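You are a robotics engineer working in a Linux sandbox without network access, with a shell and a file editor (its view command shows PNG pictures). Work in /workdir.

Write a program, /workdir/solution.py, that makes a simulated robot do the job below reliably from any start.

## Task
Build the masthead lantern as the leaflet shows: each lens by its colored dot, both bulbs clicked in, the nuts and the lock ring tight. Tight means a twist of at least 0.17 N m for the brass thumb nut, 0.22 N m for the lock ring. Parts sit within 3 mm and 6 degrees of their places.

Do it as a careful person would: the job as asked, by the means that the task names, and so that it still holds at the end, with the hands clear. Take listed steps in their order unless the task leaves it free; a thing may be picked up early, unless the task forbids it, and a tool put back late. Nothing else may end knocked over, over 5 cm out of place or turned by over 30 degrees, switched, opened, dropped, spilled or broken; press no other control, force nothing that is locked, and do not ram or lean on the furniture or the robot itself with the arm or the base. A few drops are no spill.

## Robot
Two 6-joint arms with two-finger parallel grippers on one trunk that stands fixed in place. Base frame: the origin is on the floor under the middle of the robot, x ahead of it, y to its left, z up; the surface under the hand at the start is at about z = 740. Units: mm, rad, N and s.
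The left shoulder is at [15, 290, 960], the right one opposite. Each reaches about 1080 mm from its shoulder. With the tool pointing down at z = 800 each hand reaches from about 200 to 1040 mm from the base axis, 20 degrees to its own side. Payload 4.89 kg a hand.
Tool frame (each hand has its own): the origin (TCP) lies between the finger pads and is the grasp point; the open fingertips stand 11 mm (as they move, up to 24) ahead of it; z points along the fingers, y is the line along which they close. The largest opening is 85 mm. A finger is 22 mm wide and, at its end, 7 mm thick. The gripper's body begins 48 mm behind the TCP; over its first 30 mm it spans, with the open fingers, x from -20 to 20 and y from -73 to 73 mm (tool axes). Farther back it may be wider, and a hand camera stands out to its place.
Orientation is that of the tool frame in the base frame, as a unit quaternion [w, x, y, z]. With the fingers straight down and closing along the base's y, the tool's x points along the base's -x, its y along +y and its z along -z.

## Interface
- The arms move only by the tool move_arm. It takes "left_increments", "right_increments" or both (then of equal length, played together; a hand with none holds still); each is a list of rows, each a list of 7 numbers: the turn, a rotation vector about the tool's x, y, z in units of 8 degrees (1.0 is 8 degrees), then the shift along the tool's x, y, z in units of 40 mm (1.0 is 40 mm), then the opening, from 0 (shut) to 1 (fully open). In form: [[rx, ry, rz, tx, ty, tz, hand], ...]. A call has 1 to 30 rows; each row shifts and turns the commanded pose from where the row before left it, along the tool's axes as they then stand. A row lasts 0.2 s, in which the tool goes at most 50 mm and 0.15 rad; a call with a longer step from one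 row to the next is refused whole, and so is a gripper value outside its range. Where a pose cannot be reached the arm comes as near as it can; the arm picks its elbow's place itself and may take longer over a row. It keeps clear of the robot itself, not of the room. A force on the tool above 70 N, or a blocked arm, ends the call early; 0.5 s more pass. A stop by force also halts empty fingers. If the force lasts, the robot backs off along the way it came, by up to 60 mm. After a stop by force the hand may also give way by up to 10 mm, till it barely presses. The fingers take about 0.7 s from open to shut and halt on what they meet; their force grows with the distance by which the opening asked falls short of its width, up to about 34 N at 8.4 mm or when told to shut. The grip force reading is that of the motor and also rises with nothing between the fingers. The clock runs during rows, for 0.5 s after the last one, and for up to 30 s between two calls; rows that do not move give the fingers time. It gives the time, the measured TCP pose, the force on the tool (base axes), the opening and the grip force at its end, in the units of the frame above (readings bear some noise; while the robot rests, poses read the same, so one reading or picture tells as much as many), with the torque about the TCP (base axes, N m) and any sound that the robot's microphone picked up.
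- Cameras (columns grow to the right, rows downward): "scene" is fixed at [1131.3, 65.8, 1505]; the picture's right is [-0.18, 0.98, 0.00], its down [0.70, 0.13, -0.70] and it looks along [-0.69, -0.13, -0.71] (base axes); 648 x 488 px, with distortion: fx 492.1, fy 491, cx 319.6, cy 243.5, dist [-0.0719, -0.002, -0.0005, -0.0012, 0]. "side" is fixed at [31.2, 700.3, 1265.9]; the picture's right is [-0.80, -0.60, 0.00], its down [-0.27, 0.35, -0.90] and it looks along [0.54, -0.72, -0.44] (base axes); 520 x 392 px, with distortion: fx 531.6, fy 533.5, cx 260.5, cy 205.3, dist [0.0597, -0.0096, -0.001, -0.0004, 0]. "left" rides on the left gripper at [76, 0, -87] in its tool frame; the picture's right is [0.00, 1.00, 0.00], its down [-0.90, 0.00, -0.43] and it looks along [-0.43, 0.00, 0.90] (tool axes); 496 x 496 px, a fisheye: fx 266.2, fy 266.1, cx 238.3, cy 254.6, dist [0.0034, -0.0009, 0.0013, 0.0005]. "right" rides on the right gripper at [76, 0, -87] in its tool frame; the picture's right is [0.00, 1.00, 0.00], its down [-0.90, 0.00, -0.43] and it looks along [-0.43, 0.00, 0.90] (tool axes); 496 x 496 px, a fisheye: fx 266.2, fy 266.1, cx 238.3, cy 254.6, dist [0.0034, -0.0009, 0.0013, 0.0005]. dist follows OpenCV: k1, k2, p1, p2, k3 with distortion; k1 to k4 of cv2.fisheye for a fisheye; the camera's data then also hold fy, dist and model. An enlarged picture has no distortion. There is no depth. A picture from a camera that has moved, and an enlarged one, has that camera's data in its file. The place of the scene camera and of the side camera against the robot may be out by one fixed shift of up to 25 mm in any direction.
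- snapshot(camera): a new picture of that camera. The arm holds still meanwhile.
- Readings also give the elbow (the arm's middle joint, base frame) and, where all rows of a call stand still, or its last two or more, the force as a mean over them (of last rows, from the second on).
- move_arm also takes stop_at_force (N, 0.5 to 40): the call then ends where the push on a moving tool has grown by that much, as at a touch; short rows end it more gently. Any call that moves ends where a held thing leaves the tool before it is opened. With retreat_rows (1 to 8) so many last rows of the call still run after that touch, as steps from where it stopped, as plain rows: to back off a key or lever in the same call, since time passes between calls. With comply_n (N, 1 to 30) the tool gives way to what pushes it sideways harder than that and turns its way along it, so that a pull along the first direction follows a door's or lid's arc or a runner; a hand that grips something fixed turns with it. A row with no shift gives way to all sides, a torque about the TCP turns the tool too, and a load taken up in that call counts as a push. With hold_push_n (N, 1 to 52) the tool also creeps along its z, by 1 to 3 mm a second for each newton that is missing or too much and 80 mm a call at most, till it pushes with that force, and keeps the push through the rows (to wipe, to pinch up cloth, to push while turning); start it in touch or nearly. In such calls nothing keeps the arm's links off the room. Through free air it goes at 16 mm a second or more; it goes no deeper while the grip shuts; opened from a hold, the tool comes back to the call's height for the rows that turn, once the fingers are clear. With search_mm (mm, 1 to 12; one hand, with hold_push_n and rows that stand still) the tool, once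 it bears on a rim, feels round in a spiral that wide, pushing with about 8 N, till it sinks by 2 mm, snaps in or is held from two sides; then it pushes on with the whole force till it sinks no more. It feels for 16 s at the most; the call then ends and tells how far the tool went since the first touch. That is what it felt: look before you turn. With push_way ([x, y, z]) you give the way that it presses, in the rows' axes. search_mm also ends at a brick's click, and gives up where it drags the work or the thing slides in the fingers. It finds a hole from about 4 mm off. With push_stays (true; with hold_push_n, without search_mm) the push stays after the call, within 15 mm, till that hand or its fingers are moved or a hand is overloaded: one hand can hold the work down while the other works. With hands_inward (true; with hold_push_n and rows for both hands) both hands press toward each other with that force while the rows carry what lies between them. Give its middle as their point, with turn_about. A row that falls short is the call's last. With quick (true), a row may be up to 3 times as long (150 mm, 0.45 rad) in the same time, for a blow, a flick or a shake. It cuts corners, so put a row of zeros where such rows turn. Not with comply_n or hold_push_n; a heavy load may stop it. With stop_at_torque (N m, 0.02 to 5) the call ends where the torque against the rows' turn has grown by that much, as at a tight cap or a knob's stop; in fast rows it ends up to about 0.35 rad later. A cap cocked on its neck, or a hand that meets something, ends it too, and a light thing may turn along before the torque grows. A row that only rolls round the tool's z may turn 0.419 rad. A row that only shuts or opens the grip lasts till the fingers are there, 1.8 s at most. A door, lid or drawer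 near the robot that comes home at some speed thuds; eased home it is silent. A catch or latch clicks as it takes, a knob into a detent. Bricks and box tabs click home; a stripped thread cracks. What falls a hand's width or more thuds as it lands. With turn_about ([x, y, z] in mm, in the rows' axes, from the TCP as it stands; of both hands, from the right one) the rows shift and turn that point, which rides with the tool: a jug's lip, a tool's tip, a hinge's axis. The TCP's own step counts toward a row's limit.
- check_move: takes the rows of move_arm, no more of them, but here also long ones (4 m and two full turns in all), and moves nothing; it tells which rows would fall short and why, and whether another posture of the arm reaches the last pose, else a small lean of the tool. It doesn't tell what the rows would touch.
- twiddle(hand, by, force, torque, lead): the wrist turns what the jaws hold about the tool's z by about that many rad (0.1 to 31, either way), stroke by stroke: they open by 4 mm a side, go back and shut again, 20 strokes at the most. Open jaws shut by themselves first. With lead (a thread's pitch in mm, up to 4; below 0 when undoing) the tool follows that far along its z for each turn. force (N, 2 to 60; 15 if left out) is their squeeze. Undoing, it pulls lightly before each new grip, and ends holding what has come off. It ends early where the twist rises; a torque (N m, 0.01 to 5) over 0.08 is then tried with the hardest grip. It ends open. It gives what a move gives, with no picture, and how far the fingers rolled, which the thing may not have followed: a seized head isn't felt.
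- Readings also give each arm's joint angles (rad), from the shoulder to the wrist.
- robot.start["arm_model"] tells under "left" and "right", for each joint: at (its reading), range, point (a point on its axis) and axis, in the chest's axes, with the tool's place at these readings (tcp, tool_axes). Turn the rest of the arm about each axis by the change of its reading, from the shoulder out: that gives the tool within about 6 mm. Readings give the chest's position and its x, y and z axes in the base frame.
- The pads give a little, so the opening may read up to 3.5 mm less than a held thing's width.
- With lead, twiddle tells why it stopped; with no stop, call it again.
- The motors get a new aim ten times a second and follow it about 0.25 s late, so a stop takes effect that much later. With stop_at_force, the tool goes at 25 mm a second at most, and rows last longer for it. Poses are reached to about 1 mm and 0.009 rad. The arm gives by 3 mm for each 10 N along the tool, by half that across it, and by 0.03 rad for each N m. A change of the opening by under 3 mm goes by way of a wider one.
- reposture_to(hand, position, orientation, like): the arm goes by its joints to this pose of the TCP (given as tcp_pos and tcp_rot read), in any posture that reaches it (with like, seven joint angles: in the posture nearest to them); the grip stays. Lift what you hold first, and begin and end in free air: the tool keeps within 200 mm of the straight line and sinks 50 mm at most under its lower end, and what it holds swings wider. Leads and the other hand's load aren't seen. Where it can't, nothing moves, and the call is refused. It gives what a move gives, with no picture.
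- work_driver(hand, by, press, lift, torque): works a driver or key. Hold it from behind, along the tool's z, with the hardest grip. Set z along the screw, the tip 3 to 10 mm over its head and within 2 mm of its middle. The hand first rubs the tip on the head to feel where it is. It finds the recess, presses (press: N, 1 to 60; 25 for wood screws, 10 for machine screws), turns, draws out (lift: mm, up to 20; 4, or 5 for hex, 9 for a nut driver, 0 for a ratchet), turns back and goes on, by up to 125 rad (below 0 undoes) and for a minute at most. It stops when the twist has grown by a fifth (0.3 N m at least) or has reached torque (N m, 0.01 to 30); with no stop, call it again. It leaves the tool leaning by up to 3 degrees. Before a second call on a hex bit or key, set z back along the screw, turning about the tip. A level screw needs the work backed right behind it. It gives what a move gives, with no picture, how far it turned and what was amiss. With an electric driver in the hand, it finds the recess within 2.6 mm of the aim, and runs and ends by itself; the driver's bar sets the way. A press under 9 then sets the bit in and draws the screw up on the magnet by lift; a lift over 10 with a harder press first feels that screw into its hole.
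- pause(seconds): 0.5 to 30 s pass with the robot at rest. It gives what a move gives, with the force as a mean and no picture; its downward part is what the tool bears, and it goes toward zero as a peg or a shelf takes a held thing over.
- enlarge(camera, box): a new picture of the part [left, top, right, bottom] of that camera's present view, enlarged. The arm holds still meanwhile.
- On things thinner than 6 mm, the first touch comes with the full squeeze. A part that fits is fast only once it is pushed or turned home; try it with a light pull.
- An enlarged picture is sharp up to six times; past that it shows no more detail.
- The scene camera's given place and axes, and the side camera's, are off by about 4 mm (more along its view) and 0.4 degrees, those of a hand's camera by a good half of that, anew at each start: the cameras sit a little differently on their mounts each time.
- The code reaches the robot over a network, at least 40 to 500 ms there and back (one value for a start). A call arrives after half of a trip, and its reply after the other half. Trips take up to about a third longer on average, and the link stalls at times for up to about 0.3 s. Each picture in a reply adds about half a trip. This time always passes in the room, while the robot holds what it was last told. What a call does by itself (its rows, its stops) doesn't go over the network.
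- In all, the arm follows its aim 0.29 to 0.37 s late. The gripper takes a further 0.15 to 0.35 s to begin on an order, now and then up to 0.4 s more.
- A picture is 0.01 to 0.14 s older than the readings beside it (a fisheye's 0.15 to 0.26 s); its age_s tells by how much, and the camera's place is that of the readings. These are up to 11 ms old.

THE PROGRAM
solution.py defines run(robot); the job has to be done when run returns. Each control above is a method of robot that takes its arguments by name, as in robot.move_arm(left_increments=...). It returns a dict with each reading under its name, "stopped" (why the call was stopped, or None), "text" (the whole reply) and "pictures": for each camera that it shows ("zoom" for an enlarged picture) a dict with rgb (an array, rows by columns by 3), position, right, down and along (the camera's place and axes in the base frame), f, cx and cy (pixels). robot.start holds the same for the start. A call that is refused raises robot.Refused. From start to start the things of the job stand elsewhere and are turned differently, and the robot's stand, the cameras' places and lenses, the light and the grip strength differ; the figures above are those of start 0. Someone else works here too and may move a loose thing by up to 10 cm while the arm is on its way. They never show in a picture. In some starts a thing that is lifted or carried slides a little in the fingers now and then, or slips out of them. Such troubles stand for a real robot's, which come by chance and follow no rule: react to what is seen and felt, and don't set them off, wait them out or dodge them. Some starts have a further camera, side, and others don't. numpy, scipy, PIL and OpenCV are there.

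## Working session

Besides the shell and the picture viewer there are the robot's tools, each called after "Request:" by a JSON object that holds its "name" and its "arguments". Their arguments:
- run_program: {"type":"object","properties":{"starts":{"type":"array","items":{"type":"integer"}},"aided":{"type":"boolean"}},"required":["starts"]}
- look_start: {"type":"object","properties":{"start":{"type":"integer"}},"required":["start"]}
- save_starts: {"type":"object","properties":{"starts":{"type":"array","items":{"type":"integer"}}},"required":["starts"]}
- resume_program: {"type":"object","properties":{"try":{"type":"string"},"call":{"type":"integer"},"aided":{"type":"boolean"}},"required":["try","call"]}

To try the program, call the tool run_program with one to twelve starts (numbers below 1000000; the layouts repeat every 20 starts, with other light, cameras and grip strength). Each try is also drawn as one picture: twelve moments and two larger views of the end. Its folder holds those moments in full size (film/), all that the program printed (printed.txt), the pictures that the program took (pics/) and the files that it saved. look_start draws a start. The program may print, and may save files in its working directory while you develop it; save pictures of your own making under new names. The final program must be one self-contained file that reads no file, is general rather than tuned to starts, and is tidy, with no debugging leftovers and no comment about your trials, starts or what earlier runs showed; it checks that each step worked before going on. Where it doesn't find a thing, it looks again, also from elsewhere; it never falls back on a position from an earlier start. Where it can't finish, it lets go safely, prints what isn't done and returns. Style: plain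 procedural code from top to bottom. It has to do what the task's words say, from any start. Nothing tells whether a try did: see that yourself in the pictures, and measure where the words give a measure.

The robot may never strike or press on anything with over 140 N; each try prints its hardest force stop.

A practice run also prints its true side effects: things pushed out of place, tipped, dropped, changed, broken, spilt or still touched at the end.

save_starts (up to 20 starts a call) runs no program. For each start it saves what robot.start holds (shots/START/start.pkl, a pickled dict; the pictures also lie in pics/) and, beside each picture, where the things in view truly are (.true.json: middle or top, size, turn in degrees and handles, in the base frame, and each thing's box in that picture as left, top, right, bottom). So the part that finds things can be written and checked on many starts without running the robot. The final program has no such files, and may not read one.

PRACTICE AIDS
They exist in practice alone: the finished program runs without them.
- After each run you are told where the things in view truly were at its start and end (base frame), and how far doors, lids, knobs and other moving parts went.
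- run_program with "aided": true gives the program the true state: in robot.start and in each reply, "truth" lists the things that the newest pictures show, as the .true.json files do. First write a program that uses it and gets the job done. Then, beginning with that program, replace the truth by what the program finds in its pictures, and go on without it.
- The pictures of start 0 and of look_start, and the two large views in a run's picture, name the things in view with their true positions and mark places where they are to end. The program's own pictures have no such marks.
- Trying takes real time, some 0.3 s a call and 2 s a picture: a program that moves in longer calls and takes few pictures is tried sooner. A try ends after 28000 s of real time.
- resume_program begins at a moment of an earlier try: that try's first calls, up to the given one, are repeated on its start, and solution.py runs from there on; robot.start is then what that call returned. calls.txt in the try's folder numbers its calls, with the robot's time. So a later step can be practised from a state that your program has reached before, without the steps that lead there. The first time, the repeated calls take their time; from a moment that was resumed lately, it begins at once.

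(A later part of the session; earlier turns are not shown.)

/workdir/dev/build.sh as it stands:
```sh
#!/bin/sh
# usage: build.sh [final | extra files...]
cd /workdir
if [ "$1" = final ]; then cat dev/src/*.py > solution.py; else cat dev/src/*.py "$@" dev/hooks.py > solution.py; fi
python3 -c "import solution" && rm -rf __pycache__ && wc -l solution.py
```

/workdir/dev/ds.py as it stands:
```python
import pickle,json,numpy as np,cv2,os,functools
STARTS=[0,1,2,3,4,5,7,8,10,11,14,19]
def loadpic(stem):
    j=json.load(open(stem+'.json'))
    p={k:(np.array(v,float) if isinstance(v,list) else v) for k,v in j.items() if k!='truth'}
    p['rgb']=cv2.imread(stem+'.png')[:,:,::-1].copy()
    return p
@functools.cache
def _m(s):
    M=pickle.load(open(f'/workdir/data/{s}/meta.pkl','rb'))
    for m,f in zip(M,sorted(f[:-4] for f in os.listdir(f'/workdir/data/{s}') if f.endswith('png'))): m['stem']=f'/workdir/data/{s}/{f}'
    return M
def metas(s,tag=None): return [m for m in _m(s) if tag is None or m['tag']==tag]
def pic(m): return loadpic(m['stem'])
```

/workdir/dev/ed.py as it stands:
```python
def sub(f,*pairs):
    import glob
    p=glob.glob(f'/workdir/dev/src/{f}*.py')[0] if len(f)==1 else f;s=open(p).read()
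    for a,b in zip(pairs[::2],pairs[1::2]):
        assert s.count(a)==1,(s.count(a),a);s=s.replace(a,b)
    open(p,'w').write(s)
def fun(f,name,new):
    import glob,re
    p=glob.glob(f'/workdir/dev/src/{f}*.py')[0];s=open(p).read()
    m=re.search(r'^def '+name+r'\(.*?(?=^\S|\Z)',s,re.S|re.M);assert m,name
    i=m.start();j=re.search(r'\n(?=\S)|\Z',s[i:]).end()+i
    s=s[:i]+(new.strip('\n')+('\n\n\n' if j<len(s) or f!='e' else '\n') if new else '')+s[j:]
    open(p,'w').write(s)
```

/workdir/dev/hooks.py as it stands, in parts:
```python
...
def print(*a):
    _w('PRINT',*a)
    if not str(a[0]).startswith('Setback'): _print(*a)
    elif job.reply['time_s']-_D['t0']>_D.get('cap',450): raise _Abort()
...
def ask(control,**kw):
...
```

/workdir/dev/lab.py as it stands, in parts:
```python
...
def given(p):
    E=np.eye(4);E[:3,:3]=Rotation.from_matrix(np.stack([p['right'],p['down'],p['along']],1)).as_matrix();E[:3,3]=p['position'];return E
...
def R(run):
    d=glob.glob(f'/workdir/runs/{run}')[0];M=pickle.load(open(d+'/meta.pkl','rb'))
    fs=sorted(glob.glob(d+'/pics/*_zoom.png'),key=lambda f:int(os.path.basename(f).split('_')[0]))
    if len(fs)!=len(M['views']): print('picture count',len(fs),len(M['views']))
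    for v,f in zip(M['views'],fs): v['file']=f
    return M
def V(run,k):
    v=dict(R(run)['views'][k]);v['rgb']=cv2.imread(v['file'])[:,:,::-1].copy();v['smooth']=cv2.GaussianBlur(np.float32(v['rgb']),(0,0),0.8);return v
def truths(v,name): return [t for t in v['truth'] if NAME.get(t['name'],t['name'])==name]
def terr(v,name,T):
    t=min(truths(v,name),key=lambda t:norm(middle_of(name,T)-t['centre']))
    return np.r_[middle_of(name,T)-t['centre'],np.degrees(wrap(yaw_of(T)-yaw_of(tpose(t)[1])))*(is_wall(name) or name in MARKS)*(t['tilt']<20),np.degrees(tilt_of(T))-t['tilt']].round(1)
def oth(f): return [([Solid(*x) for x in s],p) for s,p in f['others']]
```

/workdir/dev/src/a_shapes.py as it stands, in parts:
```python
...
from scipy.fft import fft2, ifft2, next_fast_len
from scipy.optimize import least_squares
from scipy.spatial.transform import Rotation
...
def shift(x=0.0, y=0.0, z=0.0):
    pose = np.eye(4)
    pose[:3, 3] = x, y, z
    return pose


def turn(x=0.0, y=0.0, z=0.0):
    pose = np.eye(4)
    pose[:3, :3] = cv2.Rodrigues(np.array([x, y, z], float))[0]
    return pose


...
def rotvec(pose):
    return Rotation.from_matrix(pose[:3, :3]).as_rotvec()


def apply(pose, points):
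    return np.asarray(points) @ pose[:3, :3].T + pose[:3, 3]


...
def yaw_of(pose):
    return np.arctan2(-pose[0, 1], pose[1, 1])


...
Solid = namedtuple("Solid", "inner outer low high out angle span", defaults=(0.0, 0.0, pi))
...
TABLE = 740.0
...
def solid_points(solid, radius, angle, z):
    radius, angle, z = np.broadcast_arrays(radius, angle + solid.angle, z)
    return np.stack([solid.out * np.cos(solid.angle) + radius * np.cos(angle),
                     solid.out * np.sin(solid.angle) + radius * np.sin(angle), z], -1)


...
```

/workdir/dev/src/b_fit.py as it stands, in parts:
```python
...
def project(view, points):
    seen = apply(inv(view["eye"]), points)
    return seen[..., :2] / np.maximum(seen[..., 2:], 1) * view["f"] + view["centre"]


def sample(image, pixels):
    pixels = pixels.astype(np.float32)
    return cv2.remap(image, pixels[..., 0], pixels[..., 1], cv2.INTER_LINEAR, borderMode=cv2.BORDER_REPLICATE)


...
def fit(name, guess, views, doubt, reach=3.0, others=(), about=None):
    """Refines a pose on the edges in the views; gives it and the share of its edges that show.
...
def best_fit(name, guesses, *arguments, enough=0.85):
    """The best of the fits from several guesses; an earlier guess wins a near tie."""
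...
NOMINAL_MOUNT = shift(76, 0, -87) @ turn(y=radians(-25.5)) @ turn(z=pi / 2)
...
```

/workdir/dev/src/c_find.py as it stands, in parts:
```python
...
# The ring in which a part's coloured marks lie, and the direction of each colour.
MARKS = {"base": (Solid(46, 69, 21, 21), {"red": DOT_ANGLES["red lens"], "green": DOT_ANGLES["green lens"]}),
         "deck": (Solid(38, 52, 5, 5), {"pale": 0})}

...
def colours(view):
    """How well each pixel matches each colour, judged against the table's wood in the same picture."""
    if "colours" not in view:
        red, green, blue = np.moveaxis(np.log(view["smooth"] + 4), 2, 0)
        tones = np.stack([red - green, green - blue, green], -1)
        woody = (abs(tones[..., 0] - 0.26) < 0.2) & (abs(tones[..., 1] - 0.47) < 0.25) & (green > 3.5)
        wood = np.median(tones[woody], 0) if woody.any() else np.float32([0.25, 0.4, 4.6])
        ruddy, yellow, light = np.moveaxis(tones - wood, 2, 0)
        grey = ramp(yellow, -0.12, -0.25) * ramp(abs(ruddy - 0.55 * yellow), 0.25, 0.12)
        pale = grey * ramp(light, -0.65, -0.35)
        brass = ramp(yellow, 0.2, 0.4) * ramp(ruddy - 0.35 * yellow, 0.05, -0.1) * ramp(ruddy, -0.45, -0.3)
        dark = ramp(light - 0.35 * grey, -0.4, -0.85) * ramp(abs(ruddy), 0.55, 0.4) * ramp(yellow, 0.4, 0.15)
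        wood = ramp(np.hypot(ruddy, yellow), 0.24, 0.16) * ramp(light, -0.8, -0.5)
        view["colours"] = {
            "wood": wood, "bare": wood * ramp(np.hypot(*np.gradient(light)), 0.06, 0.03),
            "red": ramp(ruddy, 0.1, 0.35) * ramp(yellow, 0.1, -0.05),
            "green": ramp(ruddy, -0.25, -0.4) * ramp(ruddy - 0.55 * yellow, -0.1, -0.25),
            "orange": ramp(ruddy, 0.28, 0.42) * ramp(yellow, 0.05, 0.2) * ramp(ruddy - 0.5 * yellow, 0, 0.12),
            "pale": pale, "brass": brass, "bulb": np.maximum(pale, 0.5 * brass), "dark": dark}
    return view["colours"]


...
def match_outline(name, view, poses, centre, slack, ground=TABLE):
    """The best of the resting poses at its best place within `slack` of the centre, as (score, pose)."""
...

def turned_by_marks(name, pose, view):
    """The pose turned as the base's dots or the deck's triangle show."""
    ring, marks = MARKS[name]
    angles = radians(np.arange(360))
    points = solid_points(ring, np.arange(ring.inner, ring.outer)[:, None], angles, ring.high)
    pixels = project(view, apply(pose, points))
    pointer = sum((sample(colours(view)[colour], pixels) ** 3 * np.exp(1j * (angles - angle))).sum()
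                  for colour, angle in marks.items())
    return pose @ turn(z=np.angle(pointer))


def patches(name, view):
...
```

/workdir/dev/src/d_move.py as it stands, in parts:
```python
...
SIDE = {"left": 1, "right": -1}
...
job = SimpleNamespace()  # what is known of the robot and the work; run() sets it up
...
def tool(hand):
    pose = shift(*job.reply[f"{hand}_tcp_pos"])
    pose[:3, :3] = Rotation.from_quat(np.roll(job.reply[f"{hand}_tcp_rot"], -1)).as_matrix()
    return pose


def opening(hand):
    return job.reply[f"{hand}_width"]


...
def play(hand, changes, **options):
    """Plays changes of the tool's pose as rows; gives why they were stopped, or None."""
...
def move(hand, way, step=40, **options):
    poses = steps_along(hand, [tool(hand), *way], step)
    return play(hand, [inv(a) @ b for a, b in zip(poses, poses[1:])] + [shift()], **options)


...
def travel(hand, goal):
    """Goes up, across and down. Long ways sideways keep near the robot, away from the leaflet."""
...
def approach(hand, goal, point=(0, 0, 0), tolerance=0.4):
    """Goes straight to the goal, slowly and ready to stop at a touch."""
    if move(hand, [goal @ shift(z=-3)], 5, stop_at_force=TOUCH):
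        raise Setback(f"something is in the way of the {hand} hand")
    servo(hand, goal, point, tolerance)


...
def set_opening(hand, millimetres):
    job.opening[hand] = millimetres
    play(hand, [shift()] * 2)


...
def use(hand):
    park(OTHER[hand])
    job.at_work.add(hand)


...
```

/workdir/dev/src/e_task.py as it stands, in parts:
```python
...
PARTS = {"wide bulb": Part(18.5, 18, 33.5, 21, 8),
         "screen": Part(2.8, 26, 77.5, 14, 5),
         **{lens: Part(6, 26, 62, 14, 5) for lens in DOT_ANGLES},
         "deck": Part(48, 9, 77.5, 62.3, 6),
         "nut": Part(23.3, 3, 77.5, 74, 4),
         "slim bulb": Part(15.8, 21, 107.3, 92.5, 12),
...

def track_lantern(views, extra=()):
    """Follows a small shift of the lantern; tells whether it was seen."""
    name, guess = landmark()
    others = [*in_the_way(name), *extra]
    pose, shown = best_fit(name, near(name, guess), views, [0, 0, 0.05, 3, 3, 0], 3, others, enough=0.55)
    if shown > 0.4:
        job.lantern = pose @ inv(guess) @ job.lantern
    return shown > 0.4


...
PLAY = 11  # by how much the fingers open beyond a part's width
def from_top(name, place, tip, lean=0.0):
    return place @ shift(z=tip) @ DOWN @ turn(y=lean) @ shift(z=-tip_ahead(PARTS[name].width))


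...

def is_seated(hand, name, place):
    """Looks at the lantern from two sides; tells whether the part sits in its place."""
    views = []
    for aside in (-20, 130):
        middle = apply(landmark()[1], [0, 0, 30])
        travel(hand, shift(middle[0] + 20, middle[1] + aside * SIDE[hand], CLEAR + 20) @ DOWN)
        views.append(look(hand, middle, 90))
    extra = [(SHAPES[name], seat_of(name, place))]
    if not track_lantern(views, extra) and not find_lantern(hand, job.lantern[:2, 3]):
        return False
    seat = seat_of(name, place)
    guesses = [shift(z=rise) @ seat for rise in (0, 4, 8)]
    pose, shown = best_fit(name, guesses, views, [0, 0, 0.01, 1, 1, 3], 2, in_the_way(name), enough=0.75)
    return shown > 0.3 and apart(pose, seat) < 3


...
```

Request:
{"name": "resume_program", "arguments": {"try": "016_start26", "call": 535, "aided": true}}

```text
start 26: the program ran to its end; ended at 1563 s after 40 calls; force stops 0; side effects: none; picture: runs/018_start26/film.png
truly, at the start (base frame, mm): lantern base middle [465.0, 163.0, 779.0], turned 49.0 degrees; light screen middle [524.0, -231.0, 764.0], turned -138.0 degrees; light screen middle [627.0, 148.0, 764.0], turned 139.0 degrees; light screen middle [334.0, -74.0, 764.0], turned 2.0 degrees; red lens middle [436.0, 358.0, 764.0], turned -119.0 degrees; green lens middle [292.0, 528.0, 764.0], turned -51.0 degrees; white lens middle [318.0, 263.0, 764.0], turned 6.0 degrees; lantern deck middle [494.0, 517.0, 763.0], turned 169.0 degrees; seal ring middle [541.0, -16.0, 744.0], turned -171.0 degrees; lens dome middle [624.0, -85.0, 760.0], turned 60.0 degrees; wide bulb middle [343.0, 17.0, 758.0], turned 41.0 degrees; slim bulb middle [358.0, -171.0, 759.0],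 turned -97.0 degrees; brass thumb nut middle [296.0, 9.0, 748.0], turned 65.0 degrees; brass thumb nut middle [282.0, 55.0, 748.0], turned -98.0 degrees; brass thumb nut middle [275.0, -58.0, 748.0], turned 35.0 degrees; lock ring middle [607.0, -227.0, 752.0], turned -157.0 degrees
truly, at the end (base frame, mm): lantern base middle [463.0, 162.0, 779.0], turned 25.0 degrees; light screen middle [492.0, 193.0, 778.0], turned 48.0 degrees; light screen middle [481.0, 124.0, 778.0], turned -65.0 degrees; light screen middle [420.0, 160.0, 778.0], turned -178.0 degrees; red lens middle [508.0, 155.0, 778.0], turned -8.0 degrees; green lens middle [439.0, 123.0, 778.0], turned -121.0 degrees; white lens middle [445.0, 200.0, 778.0], turned 115.0 degrees; lantern deck middle [463.0, 162.0, 825.0], turned 25.0 degrees; lens dome middle [462.0, 162.0, 860.0], turned 32.0 degrees; brass thumb nut middle [403.0, 159.0, 816.0], turned 20.0 degrees; brass thumb nut middle [488.0, 108.0, 816.0], turned -155.0 degrees; brass thumb nut middle [503.0, 206.0, 816.0], turned 9.0 degrees; lock ring middle [463.0, 162.0, 836.0], turned 169.0 degrees; parts board middle [435.0, -90.0, 754.0], turned -90.0 degrees; leaflet middle [780.0, 43.0, 873.0], turned -87.0 degrees
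lock ring -1 0:0.05/-165/49 1:-0.28/-165/49 3:-0.39/-164/50 4:-0.13/-162/51 6:-0.19/-161/53 7:0.06/-160/54 9:0.08/-158/55 10:-0.24/-157/56 12:-0.28/-155/57 16:-0.18/-151/58 20:0.05/-147/60 24:-0.05/-143/60 28:-0.08/-139/60
lock ring 1 28:-0.08/-139/60 27:-0.04/-141/60 25:0.13/-142/60 24:0.07/-143/60 23:0.09/-145/60 21:0.17/-147/59 20:0.25/-148/59 18:0.32/-149/59 16:0.23/-151/59 13:0.20/-155/57 8:0.01/-159/54 4:0.01/-163/51 0:-0.01/-167/48 -4:0.01/-171/44 -7:0.27/-175/40 -12:0.03/-179/36 -16:0.15/177/32 -20:-0.08/173/28 -24:-0.01/169/25
```

```bash
cd /workdir && cat > dev/x_tight.py <<'P'


def run(robot):
    vars(job).update(robot=robot, reply=robot.start, opening=dict.fromkeys(SIDE, 85), at_work=set(), holds={},
                     mount=dict.fromkeys(SIDE, NOMINAL_MOUNT), lantern=shift(z=TABLE), done=0, leads={}, clicked=False)
    h='left';use(h);set_opening(h,80);n='lock ring'
    t=[t for t in job.reply['truth'] if t['name']==n][0]
    T=shift(*t['centre'][:2],t['foot_top_z'][0]);g=from_top(n,shift(),PARTS[n].tip)
    job.opening[h]=PARTS[n].width+PLAY
    travel(h,shift(z=60)@T@g);approach(h,T@g);set_opening(h,0)
    def rd():
        r=job.reply;u=[x for x in r['truth'] if x['name']==n][0]
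        b=[x for x in r['truth'] if x['name']=='lantern deck'][0]
        return f"{np.degrees(yaw_of(tool(h))):.0f}:M{r[h+'_moment'][2]:.2f}/rel{u['yaw']-b['yaw']:.0f}/b{b['yaw']:.0f}/F{r[h+'_ft_force'][2]:.0f}/z{tool(h)[2,3]:.1f}"
    print('grip',job.reply[h+'_grip_force'],rd())
    for rep in range(2):
        set_opening(h,0)
        play(h,[shift()]*4+[turn(z=-0.05)]*22,hold_push_n=10);print('undone',rd())
        if rep==0:
            r=ask('twiddle',hand=h,by=31,lead=2,force=15,torque=0.15);print('twiddle',r['stopped'],rd())
            set_opening(h,0)
            for tq in (0.36,):
                s=play(h,[shift()]*4+[turn(z=0.02)]*26,hold_push_n=10,stop_at_torque=tq);print(tq,s,rd())
                set_opening(h,68);print(rd())
        else:
            o=[]
            play(h,[turn(z=0.05)]*8,hold_push_n=10)
            for k in range(24):
                play(h,[turn(z=0.015)]*3,hold_push_n=10);o.append(rd())
            print(' '.join(o))
    set_opening(h,PARTS[n].width+PLAY);move(h,[tool(h)@shift(z=-40)],7)
P
dev/build.sh dev/x_tight.py
```

```text
1293 solution.py
```

Request:
{"name": "resume_program", "arguments": {"try": "016_start26", "call": 535, "aided": true}}

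```text
start 26: the program ran to its end; ended at 1604 s after 43 calls; force stops 0; side effects: none; picture: runs/019_start26/film.png
truly, at the start (base frame, mm): lantern base middle [465.0, 163.0, 779.0], turned 49.0 degrees; light screen middle [524.0, -231.0, 764.0], turned -138.0 degrees; light screen middle [627.0, 148.0, 764.0], turned 139.0 degrees; light screen middle [334.0, -74.0, 764.0], turned 2.0 degrees; red lens middle [436.0, 358.0, 764.0], turned -119.0 degrees; green lens middle [292.0, 528.0, 764.0], turned -51.0 degrees; white lens middle [318.0, 263.0, 764.0], turned 6.0 degrees; lantern deck middle [494.0, 517.0, 763.0], turned 169.0 degrees; seal ring middle [541.0, -16.0, 744.0], turned -171.0 degrees; lens dome middle [624.0, -85.0, 760.0], turned 60.0 degrees; wide bulb middle [343.0, 17.0, 758.0], turned 41.0 degrees; slim bulb middle [358.0, -171.0, 759.0], turned -97.0 degrees; brass thumb nut middle [296.0, 9.0, 748.0], turned 65.0 degrees; brass thumb nut middle [282.0, 55.0, 748.0], turned -98.0 degrees; brass thumb nut middle [275.0, -58.0, 748.0], turned 35.0 degrees; lock ring middle [607.0, -227.0, 752.0], turned -157.0 degrees
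truly, at the end (base frame, mm): lantern base middle [464.0, 162.0, 779.0], turned 49.0 degrees; light screen middle [478.0, 202.0, 778.0], turned 71.0 degrees; light screen middle [495.0, 135.0, 778.0], turned -42.0 degrees; light screen middle [425.0, 144.0, 778.0], turned -154.0 degrees; red lens middle [508.0, 175.0, 778.0], turned 16.0 degrees; green lens middle [458.0, 117.0, 778.0], turned -97.0 degrees; white lens middle [433.0, 190.0, 778.0], turned 138.0 degrees; lantern deck middle [464.0, 162.0, 825.0], turned 48.0 degrees; lens dome middle [463.0, 162.0, 860.0], turned 56.0 degrees; brass thumb nut middle [410.0, 136.0, 816.0], turned 44.0 degrees; brass thumb nut middle [509.0, 123.0, 816.0], turned -131.0 degrees; brass thumb nut middle [483.0, 219.0, 816.0], turned 33.0 degrees; lock ring middle [464.0, 162.0, 836.0], turned -169.0 degrees; parts board middle [435.0, -90.0, 754.0], turned -90.0 degrees; leaflet middle [780.0, 43.0, 873.0], turned -87.0 degrees
grip 42.7 0:M0.05/rel-214/b49/F1/z848.9
undone 63:M-0.04/rel-153/b49/F10/z849.0
twiddle the twist at the wrist rose to the torque asked for 69:M-0.01/rel-207/b49/F-1/z848.7
0.36 stopped in row 8 (left hand): the torque grew by the amount asked; the commanded pose is now the measured one 67:M-0.04/rel-210/b49/F2/z848.9
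67:M0.02/rel-210/b49/F0/z848.8
undone 130:M-0.01/rel-147/b49/F10/z849.4
105:M0.03/rel-172/b49/F11/z849.3 102:M0.02/rel-175/b49/F8/z849.2 99:M0.04/rel-177/b49/F10/z849.2 97:M0.04/rel-180/b49/F11/z849.2 94:M0.00/rel-183/b49/F7/z849.2 92:M0.06/rel-185/b49/F10/z849.2 89:M0.05/rel-188/b49/F8/z849.2 86:M0.05/rel-190/b49/F8/z849.1 84:M0.03/rel-193/b49/F9/z849.1 81:M0.08/rel-196/b49/F10/z849.1 79:M0.10/rel-198/b49/F9/z849.1 76:M0.11/rel-201/b49/F10/z849.1 74:M0.17/rel-203/b49/F11/z849.1 71:M0.19/rel-206/b49/F9/z849.1 69:M0.26/rel-208/b49/F10/z849.0 66:M0.40/rel-209/b48/F11/z849.0 64:M0.43/rel-212/b48/F10/z849.0 62:M0.63/rel-214/b48/F10/z849.0 59:M0.75/rel-216/b48/F10/z848.6 56:M0.66/rel-216/b48/F8/z848.1 54:M0.56/rel-216/b48/F7/z847.8 51:M0.45/rel-216/b48/F8/z847.3 48:M0.25/rel-216/b48/F9/z846.8 47:M0.72/rel-216/b48/F7/z846.7
```

```bash
cd /workdir
grep -hE "slipped|MOVED" runs/016*/log.txt | head -0; for r in 23 26; do ./lg 016_start$r 8 'servo/move|FIT|VIEW' | head -22 | cut -c1-150; done; ./py - <<'P'
from lab import *
import collections
S=collections.defaultdict(list)
for run in sorted(glob.glob('runs/016*')):
    run=run[5:];seen=set()
    for f in R(run)['fits']:
        if f['by']=='is_seated' and tuple(f['views']) not in seen:
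            seen.add(tuple(f['views']));vs=[V(run,k) for k in f['views']];n=f['name']
            T,q=best_fit(n,[shift(z=r)@f['guess'] for r in(0,4,8)],vs,f['doubt'],2,oth(f),enough=.75)
            qs=[fit(n,shift(z=r)@f['guess'],vs,[0,0,.01,1,1,.01],2,oth(f))[1] for r in (0,3.5,7)]
            S[n].append(f"{q:.2f}/{(T-f['guess'])[2,3]:.1f}({qs[0]:.2f},{qs[1]:.2f},{qs[2]:.2f})".replace('0.','.'))
for n in S: print(n,' '.join(S[n]))
P
```

```text
STEP 8 nut t 506.0 cpu 24
 SIGHT nut 8 0.58 [360. -133.] err [-0.9 1.3 -0.] | 0.53 [391. 3.] err [-2.3 2.4 -0.] | 0.47 [370. -250.] err [-2. 1.4 -0.]
268 t510 look_down/travel l [436.9 -132.5 926.8] y-0.1 w 59.6 
 SIGHT nut 1 0.78 [362. -134.] err [0.7 0.2 -0.]
270 t514 fetch/travel l [361.5 -131.5 814.4] y-0.1 w 34.5 
272 t517 close_on/approach l [359.2 -135.5 769.8] y-0.6 w 34.5 
277 t523 fetch/close_on/set_opening l [361.7 -133.7 766.9] y-1.1 w 23.8 
279 t526 fetch l [361.2 -134.7 780.8] y-1.1 w 23.8 
280 t528 line_up/travel l [454. 66.9 890.7] y-0.3 F [-0.7, -0.7, 0.2] w 0.1 STOP the held thing left the tool; the commanded pose is now the measured 
 MOVED brass thumb nut [361.0, -135.0, 762.0] -146.0 -> [400.0, -51.0, 748.0] -121.0 0
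PRINT Setback: the nut slipped out of the fingers.
281 t531 look_down/travel l [437.3 -130.1 921.4] y0.3 w 0.1 
 SIGHT nut 1 
 SIGHT nut 1 0.64 [371. -251.] err [-0.5 0. -0.] | 0.53 [392. 1.] err [-0.6 0.5 -0.] | 0.50 [400. -51.] err [-0.2 -0.4 -0.]
284 t534 look_down/travel l [446.6 -252.9 925.8] y-0.2 w 0.1 
 SIGHT nut 1 0.71 [372. -251.] err [-0.2 -0.1 -0.]
286 t537 fetch/travel l [370.7 -252.5 818.] y-0.2 w 34.7 
288 t540 close_on/approach l [373.8 -253.1 770.6] y-0.7 w 34.7 
292 t546 fetch/close_on/set_opening l [372.4 -251.1 766.7] y-0.7 w 23.4 
294 t548 fetch l [371.9 -251.4 781.] y-0.7 w 23.4 
295 t552 line_up/travel l [457.5 76.1 887.] y-0.2 w 23.4 
298 t553 insert l [458.1 70.8 888.4] y0.3 w 23.4 
STEP 8 nut t 589.2 cpu 28
 SIGHT nut 8 0.57 [296. 10.] err [-0.2 0.7 -0.] | 0.51 [275. -57.] err [-0. 0.7 -0.] | 0.48 [282. 55.] err [0. 0.2 -0.]
320 t593 look_down/travel l [373.2 9.6 924.2] y-0.0 w 59.3 
 SIGHT nut 1 0.78 [296. 9.] err [0. 0.4 -0.] | 0.59 [282. 55.] err [-0.2 0.1 -0.]
322 t597 fetch/travel l [293.7 11.1 819.5] y-45.2 w 34.1 
324 t600 close_on/approach l [297.4 9.1 768.9] y-44.0 w 34.1 
326 t604 fetch/close_on/set_opening l [296.1 9.5 766.] y-44.0 w 23.6 
328 t606 fetch l [295.7 8.5 782.3] y-44.0 w 23.6 
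329 t608 line_up/travel l [437.2 83.6 883.5] y-15.3 F [0.4, 0.2, -0.4] w 0.0 STOP the held thing left the tool; the commanded pose is now the measured
 MOVED brass thumb nut [296.0, 8.0, 764.0] 65.0 -> [346.0, 38.0, 748.0] 70.0 0
PRINT Setback: the nut slipped out of the fingers.
330 t610 look_down/travel l [371.2 10. 922.8] y-0.2 w 0.0 
 SIGHT nut 1 0.58 [282. 55.] err [-0.4 -0.1 -0.]
332 t612 look_down/travel l [357.3 54.9 927.3] y0.2 w 0.0 
 SIGHT nut 1 0.75 [282. 55.] err [0.1 0.2 -0.]
334 t615 fetch/travel l [282.1 52.7 816.] y-0.3 w 34.9 
336 t619 close_on/approach l [281.5 57.2 768.7] y0.2 w 34.9 
338 t622 fetch/close_on/set_opening l [281.8 56. 767.3] y0.2 w 23.7 
340 t624 fetch l [282.4 54.8 783.] y0.2 w 23.7 
341 t626 line_up/travel l [511.6 123.1 887.8] y0.1 w 23.7 
344 t628 insert l [510.2 123.2 887.8] y0.1 w 23.7 
345 t631 insert/approach l [508.4 123. 851.1] y-0.5 w 23.7 
wide bulb .87/-.6(.82,.53,.44) .85/-.0(.85,.63,.52) .85/-.8(.81,.56,.48) .80/-.8(.78,.55,.46) .86/-.6(.83,.58,.45) .86/-.4(.85,.63,.52)
screen .75/-1.6(.67,.48,.46) .68/3.5(.59,.68,.50) .72/.0(.72,.54,.51) .77/.5(.78,.60,.51) .78/-1.2(.76,.59,.51) .73/.2(.73,.61,.50) .74/-.0(.73,.60,.46) .82/-.2(.81,.65,.54) .71/-.9(.68,.50,.42) .67/-.2(.66,.51,.39) .77/-1.0(.73,.64,.55) .71/-.4(.70,.57,.48) .82/-.3(.82,.68,.54) .72/-.8(.71,.60,.43) .79/-.0(.79,.62,.53) .85/-.6(.81,.61,.59) .73/-.1(.73,.63,.48)
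red lens .89/.1(.89,.65,.32) .90/-.1(.90,.67,.57) .86/-.2(.86,.59,.30) .85/-.7(.82,.51,.57) .88/-.4(.86,.53,.55)
green lens .88/.7(.82,.54,.49) .90/-1.2(.77,.53,.48) .79/-1.2(.72,.51,.47) .79/-.8(.76,.49,.32) .91/-.7(.86,.64,.38)
white lens .81/-.4(.80,.60,.50) .77/.1(.77,.61,.51) .83/-.3(.83,.63,.57) .66/-.5(.65,.48,.49) .80/-.7(.78,.58,.51)
deck .78/-.4(.77,.44,.32) .77/-.4(.75,.44,.36) .75/-.5(.72,.42,.37) .81/-.0(.81,.47,.40)
nut .76/.4(.75,.55,.38) .74/-.3(.71,.48,.40) .68/.7(.66,.46,.21) .65/1.0(.60,.44,.22) .68/.2(.68,.45,.23) .84/.2(.83,.55,.43) .66/-.4(.61,.37,.19) .72/-.0(.72,.50,.40) .78/-.3(.74,.51,.23) .67/-.1(.67,.44,.20) .78/.0(.78,.54,.44) .75/.3(.74,.49,.22)
slim bulb .82/-.7(.77,.51,.38) .78/-.5(.76,.48,.38) .80/-.5(.79,.52,.36) .85/-.6(.80,.57,.39)
seal .85/.3(.85,.50,.39) .71/.5(.68,.50,.40) .81/.3(.83,.52,.43) .84/.1(.83,.50,.43)
dome .68/-.2(.68,.45,.37) .66/-.0(.66,.44,.36) .69/-.2(.70,.47,.38) .73/.3(.72,.48,.43)
lock ring .71/.9(.72,.64,.48) .69/1.1(.67,.57,.45) .64/.7(.63,.51,.40) .70/.1(.69,.57,.45)
```

```bash
cd /workdir && ./py - <<'P'
from lab import *
for run in sorted(glob.glob('runs/016*')):
    run=run[5:];G={}
    for f in R(run)['fits']:
        if 'track_lantern' in f['by']: G.setdefault(tuple(f['views']),[]).append(f)
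    o=[]
    for ks,F in G.items():
        f=max(F,key=lambda f:f['q']);v=R(run)['views'][ks[-1]];e=terr(v,f['name'],f['pose'])
        o.append(f"{v['done']}{'LS'[len(ks)-1]}:{f['q']*100:.0f}({e[0]:.1f},{e[1]:.1f},{e[3]:.0f})".replace('0.','.'))
    print(run,' '.join(o[:24]))
P
./sv 016_start22 1 42f 44f 45f 43f
```

```text
016_start22 0L:67(-3.2,.0,0) 0L:77(-.3,.1,0) 0S:71(-.7,-.3,1) 1L:74(-.6,.0,0) 1S:70(-.6,-.3,1) 2L:76(-.7,-.6,0) 2S:53(-.5,.3,0) 3L:76(-.6,.3,0) 3S:77(-.7,.1,0) 4L:74(-.2,-.4,0) 4L:75(-.2,-.4,0) 4S:74(-.8,.0,0) 5L:72(-.7,.0,0) 5S:67(-.8,.4,0) 6L:61(-.8,-.0,0) 6L:65(-.5,-.3,0) 6L:59(.0,.2,0) 6L:62(-.0,-.0,-0) 6S:77(-.4,-.2,-0) 7L:64(-.1,-.1,-0) 7L:66(-.1,.1,-0) 7L:66(-.0,.2,-0) 7L:67(-.2,.1,-0) 7L:66(.1,-.1,-0)
016_start23 0L:79(-1.2,2.1,0) 0L:69(.3,-.5,0) 0S:71(.6,-.4,0) 1L:61(.5,-.3,-0) 1S:71(1.0,-.4,0) 2L:81(.9,-.6,0) 2S:73(.9,.1,0) 3L:76(.8,.1,0) 3S:74(1.1,-.2,-0) 4L:69(.8,.1,-0) 4S:68(.8,-.0,0) 5L:71(.5,-.2,-0) 5S:67(.7,.0,0) 6L:73(1.1,-.2,-0) 6S:75(.6,.2,0) 7L:62(.3,.1,0) 7S:75(.6,-.2,0) 8L:81(.2,.0,-0) 8S:73(-.5,.1,1) 9L:79(.1,-.2,2) 9S:71(-.5,-.5,-2) 10L:78(-.6,-.6,-2) 10S:76(-.2,.3,0) 11L:81(-.4,.2,0)
016_start24 0L:76(-.4,-1.5,0) 0L:73(.4,-.3,0) 0S:71(.4,-.2,0) 1L:81(.2,-.4,0) 1S:72(.2,-.4,0) 2L:71(.3,-.4,0) 2S:74(.5,-.6,0)
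016_start26 0L:53(-1.4,.3,0) 0L:68(-.5,.0,0) 0S:67(-.3,-.2,0) 1L:74(-.9,-.2,0) 1S:70(-.6,.3,0) 2L:70(-.4,.0,0) 2S:74(-.7,.4,0) 3L:65(-.8,.3,0) 3S:69(-.6,.2,0) 4L:78(-.7,.3,0) 4S:75(-.6,.2,0) 5L:66(-.2,.1,0) 5S:72(-.4,.0,0) 6L:66(-.4,.1,0) 6S:72(-.5,.2,0) 7L:53(-.0,.2,-0) 7S:72(-.3,.1,0) 8L:73(-.2,-.1,-0) 8S:70(-.0,.4,-1) 9L:70(.0,.9,-1) 9S:70(-.2,.6,0) 10L:71(-.0,.3,0) 10S:70(-.2,.5,1) 11L:76(.1,.3,1)
016_start31 0L:45(-.8,-1.3,-0) 0L:72(-1.0,-.8,-1) 0S:70(-.9,.7,-1) 1L:73(-.6,.8,-1) 1S:72(-.8,.3,-0) 2L:68(-.6,.6,-0) 2S:72(-.8,.4,-0) 3L:69(-.6,.5,-0) 3S:74(-.8,.4,-0) 4L:71(-.4,.2,-0) 4S:73(-.6,.4,-0) 5L:75(-.6,.6,-0) 5S:75(-.7,.8,-0) 6L:65(-.6,.5,-0) 6L:64(-.8,-.4,-0) 6L:65(-.2,.3,-0) 6L:64(-.1,-.2,-0) 6L:66(-.5,.5,-0) 6L:65(-.1,-.2,0) 6S:68(-.6,-.2,-0) 7L:62(-.5,-.4,-0) 7L:61(-.3,-.1,-0) 7L:61(-.6,-.3,-0) 7L:62(-.4,-.6,-1)
016_start39 0L:60(-.3,-1.3,-0) 0L:70(-.7,-.4,-0) 0S:71(-.5,-.5,-0) 1L:73(-.8,-.0,-0) 1S:72(-.4,-.7,-0) 2L:72(-.2,-.1,-0) 2S:71(-.3,-.7,-0) 3L:77(-.4,-.5,-0) 3L:73(-.1,-.1,-0) 3S:77(-.2,-.4,-0) 4L:72(-.0,-.5,-0) 4S:74(-.3,-.4,-0) 5L:80(-.1,.0,-1) 5S:77(-.3,-.4,-0) 6L:55(-.2,-.7,-0) 6S:74(-.1,-.5,-0) 7L:65(-.0,-.4,-0) 7S:76(.1,-.7,-0) 8L:83(-.4,-.3,-1) 8S:76(-.3,-.3,0) 9L:78(.1,-.0,1) 9S:72(.2,-.3,1) 10L:82(.1,.1,2) 10S:78(-.3,-.1,2)
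```

View /workdir/tmp/a.png

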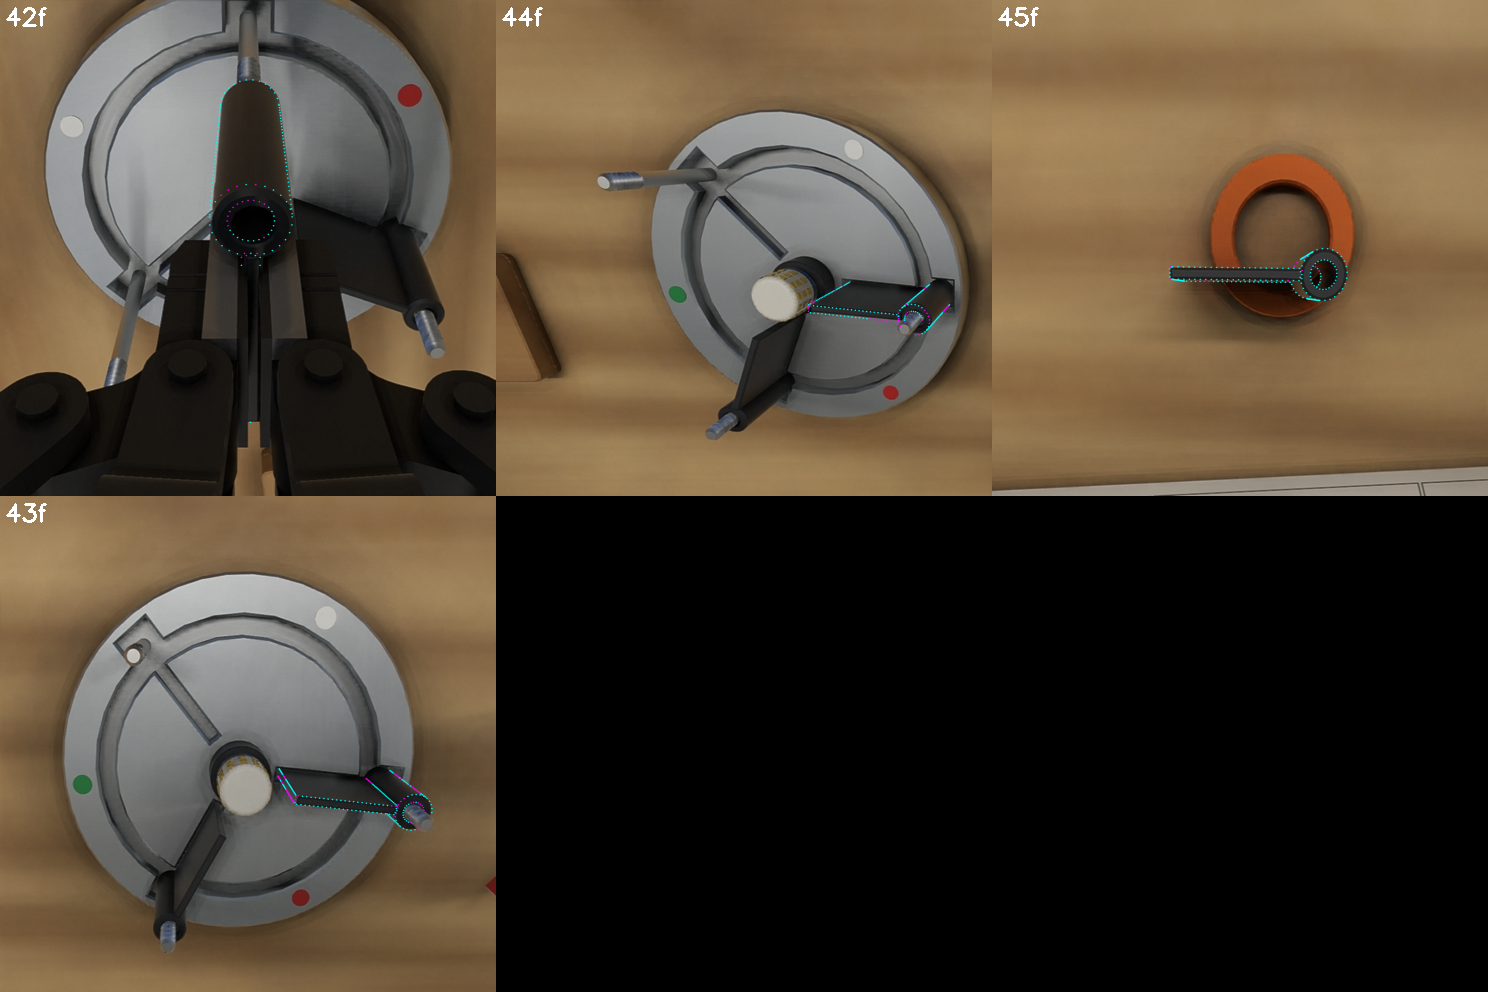

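```bash
cd /workdir && grep -B1 -E "VIEW (43|44|36|37) " runs/016_start22/log.txt | cut -c1-120; ./py - <<'P'
from lab import *
run='016_start22'
for k in (36,37,43,44):
    v=V(run,k);L=R(run)['views'][42]['lantern']
    T,q=fit('base',L,[v],[0,0,.05,3,3,0],3);print(k,v['tool'][:3,3],q,T[:3,3]-L[:3,3],json.load(open(v['file'][:-3]+'json')).get('age_s'), np.degrees(rotvec(inv(v['eye'])@given(loadpic(v['file'][:-4])))),v['f'],v['centre'])
P
```

```text
105 t182 is_seated/travel/move l [534.3  60.1 945.3] y-0.3 F [0.0, -0.4, -0.1] Mz 0.02 w 14.1  
106   VIEW 36 is_seated
107 t184 is_seated/travel/move l [531.9 210.3 943.9] y0.1 F [-0.9, 0.0, -0.1] Mz -0.04 w 14.1  
108   VIEW 37 is_seated
--
129 t230 is_seated/travel/move l [532.8  58.3 945.1] y0.0 F [0.2, 0.1, -0.4] Mz -0.01 w 13.6  
130   VIEW 43 is_seated
131 t232 is_seated/travel/move l [533.7 209.2 944.3] y-0.1 F [-0.4, -0.4, -0.1] Mz -0.02 w 13.6  
132   VIEW 44 is_seated
36 [534.3  60.1 945.3] 0.6998310105180647 [-0.13  0.09 -0.  ] 0.207 [-0.3   0.04  0.05] 661.3 [187.7 431.5]
37 [531.9 210.3 943.9] 0.6647483358248559 [0.27 0.48 0.  ] 0.226 [-0.25 -0.04  0.03] 561.3 [590.4 414.1]
43 [532.8  58.3 945.1] 0.6879637271985721 [0.19 0.85 0.  ] 0.208 [-0.28 -0.09 -0.02] 658.3 [187.9 429.4]
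44 [533.7 209.2 944.3] 0.5535798665962074 [-0.75 -1.03  0.  ] 0.223 [-0.2   0.06  0.01] 567.0 [587.  416.1]
```

```bash
cd /workdir && cp -r dev/src dev/src_016 && grep -n "def fingers" dev/src/a_shapes.py && ./py - <<'P'
from ed import *
# ---- marks
sub('a','from scipy.optimize import least_squares','from scipy.ndimage import gaussian_filter1d\nfrom scipy.optimize import least_squares')
sub('c','''"deck": (Solid(38, 52, 5, 5), {"pale": 0})}''','''"deck": (Solid(41, 49, 5, 5), {"white": 0})}''',
 '''"bulb": np.maximum(pale, 0.5 * brass), "dark": dark}''','''"bulb": np.maximum(pale, 0.5 * brass), "dark": dark,
            "white": view["smooth"].min(2) / 255}''',
 '''Solid(46, 69, 21, 21)''','''Solid(61, 68, 21, 21)''')
fun('c','turned_by_marks','''
def turned_by_marks(name, pose, view):
    """The pose turned as the base's dots or the deck's triangle show."""
    ring, marks = MARKS[name]
    angles, profile = radians(np.arange(0, 360, 0.25)), 0
    for colour, angle in marks.items():
        points = solid_points(ring, np.arange(ring.inner, ring.outer)[:, None], angles + angle, ring.high)
        profile += sample(colours(view)[colour], project(view, apply(pose, points))).mean(0)
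    narrow, broad = (gaussian_filter1d(profile, width, mode="wrap") for width in (12, 36))
    return pose @ turn(z=angles[np.argmax(narrow - broad)])
''')
P
./py - <<'P'
from lab import *
for run in sorted(glob.glob('runs/016*')):
    run=run[5:];o=[]
    for k,v in enumerate(R(run)['views']):
        n=None
        if v['done']==7 and v['by'].endswith('look_down') and 'find' in v['by']: n='deck';g=740
        elif 'find_lantern' in v['by']: n='base';g=740
        elif 'is_seated' in v['by'] and 'is_seated' not in R(run)['views'][k-1]['by']: n,g=('base',740) if v['done']<7 else('deck',802.3)
        if n:
            v=V(run,k);t=truths(v,n)[0]
            q,T=match_outline(n,v,[shift()],np.array(t['centre'][:2])+[7,-9],20,g);T=turned_by_marks(n,T,v);e=terr(v,n,T)
            o.append(f"{v['done']}{n[0]}:{norm(e[:2]):.1f}/{e[3]:.1f}")
    print(run,' '.join(o))
P
```

```text
122:def fingers(opening):
016_start22 0b:3.3/0.2 0b:3.3/0.2 0b:1.6/0.8 1b:1.6/0.8 2b:0.9/0.8 3b:1.6/1.0 4b:1.6/1.0 5b:2.5/1.7 6b:1.8/37.7 7d:0.6/-0.3 7d:0.6/0.2 7d:0.6/0.0 7d:1.0/0.0
016_start23 0b:2.0/0.2 0b:2.0/0.2 0b:1.2/-0.3 1b:1.2/-0.3 2b:1.2/-0.5 3b:1.2/-0.5 4b:1.8/-0.5 5b:1.2/-0.3 6b:1.2/-0.5 7d:1.4/0.3 7d:1.8/-1.5 8d:1.2/-1.3 9d:1.2/-1.0 10d:0.4/-0.5 11d:0.4/-0.0 12d:1.2/-0.8 13d:1.2/-1.3 14d:1.2/-1.0
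016_start24 0b:2.4/0.8 0b:2.4/0.8 0b:1.7/0.8 1b:1.4/0.2 2b:1.4/0.2
016_start26 0b:1.3/0.0 0b:0.8/0.2 0b:0.8/0.2 1b:1.5/0.8 2b:0.8/0.2 3b:0.8/0.5 4b:1.5/0.5 5b:1.5/0.8 6b:1.4/39.2 7d:1.7/0.5 7d:1.0/-0.2 8d:0.8/-0.8 9d:0.8/-0.5 10d:1.0/0.5 11d:1.0/0.5 12d:0.8/1.0 13d:1.0/0.8 14d:0.8/-5.5
016_start31 0b:3.1/-0.3 0b:2.1/-0.5 0b:0.4/-0.3 1b:0.4/-0.3 2b:0.4/-0.3 3b:0.4/-0.3 4b:0.4/0.0 5b:1.8/-39.2 6b:2.3/-38.5 7d:1.4/-2.0 7d:0.7/-1.2 7d:0.4/-0.7 7d:1.3/-1.7 7d:1.3/1.0 8d:1.2/1.5 9d:1.3/0.8 10d:1.2/0.0 11d:0.4/0.0 12d:0.4/0.3 13d:0.4/1.5 14d:1.0/-41.5
016_start39 0b:1.2/-0.2 0b:1.2/-0.2 0b:1.2/0.0 1b:1.2/0.0 2b:1.2/-0.2 3b:1.2/0.0 4b:1.2/0.3 5b:1.7/-38.0 6b:1.4/-40.2 7d:1.2/1.2 7d:1.4/1.0 8d:1.2/1.2 9d:1.4/0.8 10d:1.4/1.7 11d:1.2/1.2 12d:1.2/1.0 13d:1.3/18.2 14d:1.3/21.2
```

```bash
cd /workdir && ./py - <<'P'
from ed import *
sub('a','import gaussian_filter1d','import gaussian_filter1d, white_tophat')
sub('c','''    narrow, broad = (gaussian_filter1d(profile, width, mode="wrap") for width in (12, 36))
    return pose @ turn(z=angles[np.argmax(narrow - broad)])''','''    bumps = gaussian_filter1d(white_tophat(profile, 56, mode="wrap"), 12, mode="wrap")
    return pose @ turn(z=angles[bumps.argmax()])''')
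P
cat > tmp/m1.py <<'P'
from lab import *
for run in sorted(glob.glob('runs/016*')):
    run=run[5:];o=[]
    for k,v in enumerate(R(run)['views']):
        n=None
        if v['done']==7 and v['by'].endswith('look_down') and 'find' in v['by']: n='deck';g=740
        elif 'find_lantern' in v['by']: n='base';g=740
        elif 'is_seated' in v['by'] and 'is_seated' not in R(run)['views'][k-1]['by']: n,g=('base',740) if v['done']<7 else('deck',802.3)
        if n:
            v=V(run,k);t=truths(v,n)[0]
            q,T=match_outline(n,v,[shift()],np.array(t['centre'][:2])+[7,-9],20,g);T,_=fit(n,T,[v],[0,0,0,3,3,0]) if n=='deck' else (T,0);T=turned_by_marks(n,T,v);e=terr(v,n,T)
            if abs(e[3])>1: o.append(f"{v['done']}{n[0]}:{norm(e[:2]):.1f}/{e[3]:.1f}")
    print(run,' '.join(o))
P
./py tmp/m1.py
```

```text
016_start22 5b:2.5/2.0 6b:1.4/-26.2
016_start23 
016_start24 
016_start26 6b:1.2/-19.7 14d:0.4/94.5
016_start31 5b:1.7/12.3 6b:2.4/-1.5 13d:0.1/98.0 14d:0.3/-97.0
016_start39 5b:1.8/28.0 6b:1.3/-1.5 13d:0.3/94.5 14d:0.9/96.0
```

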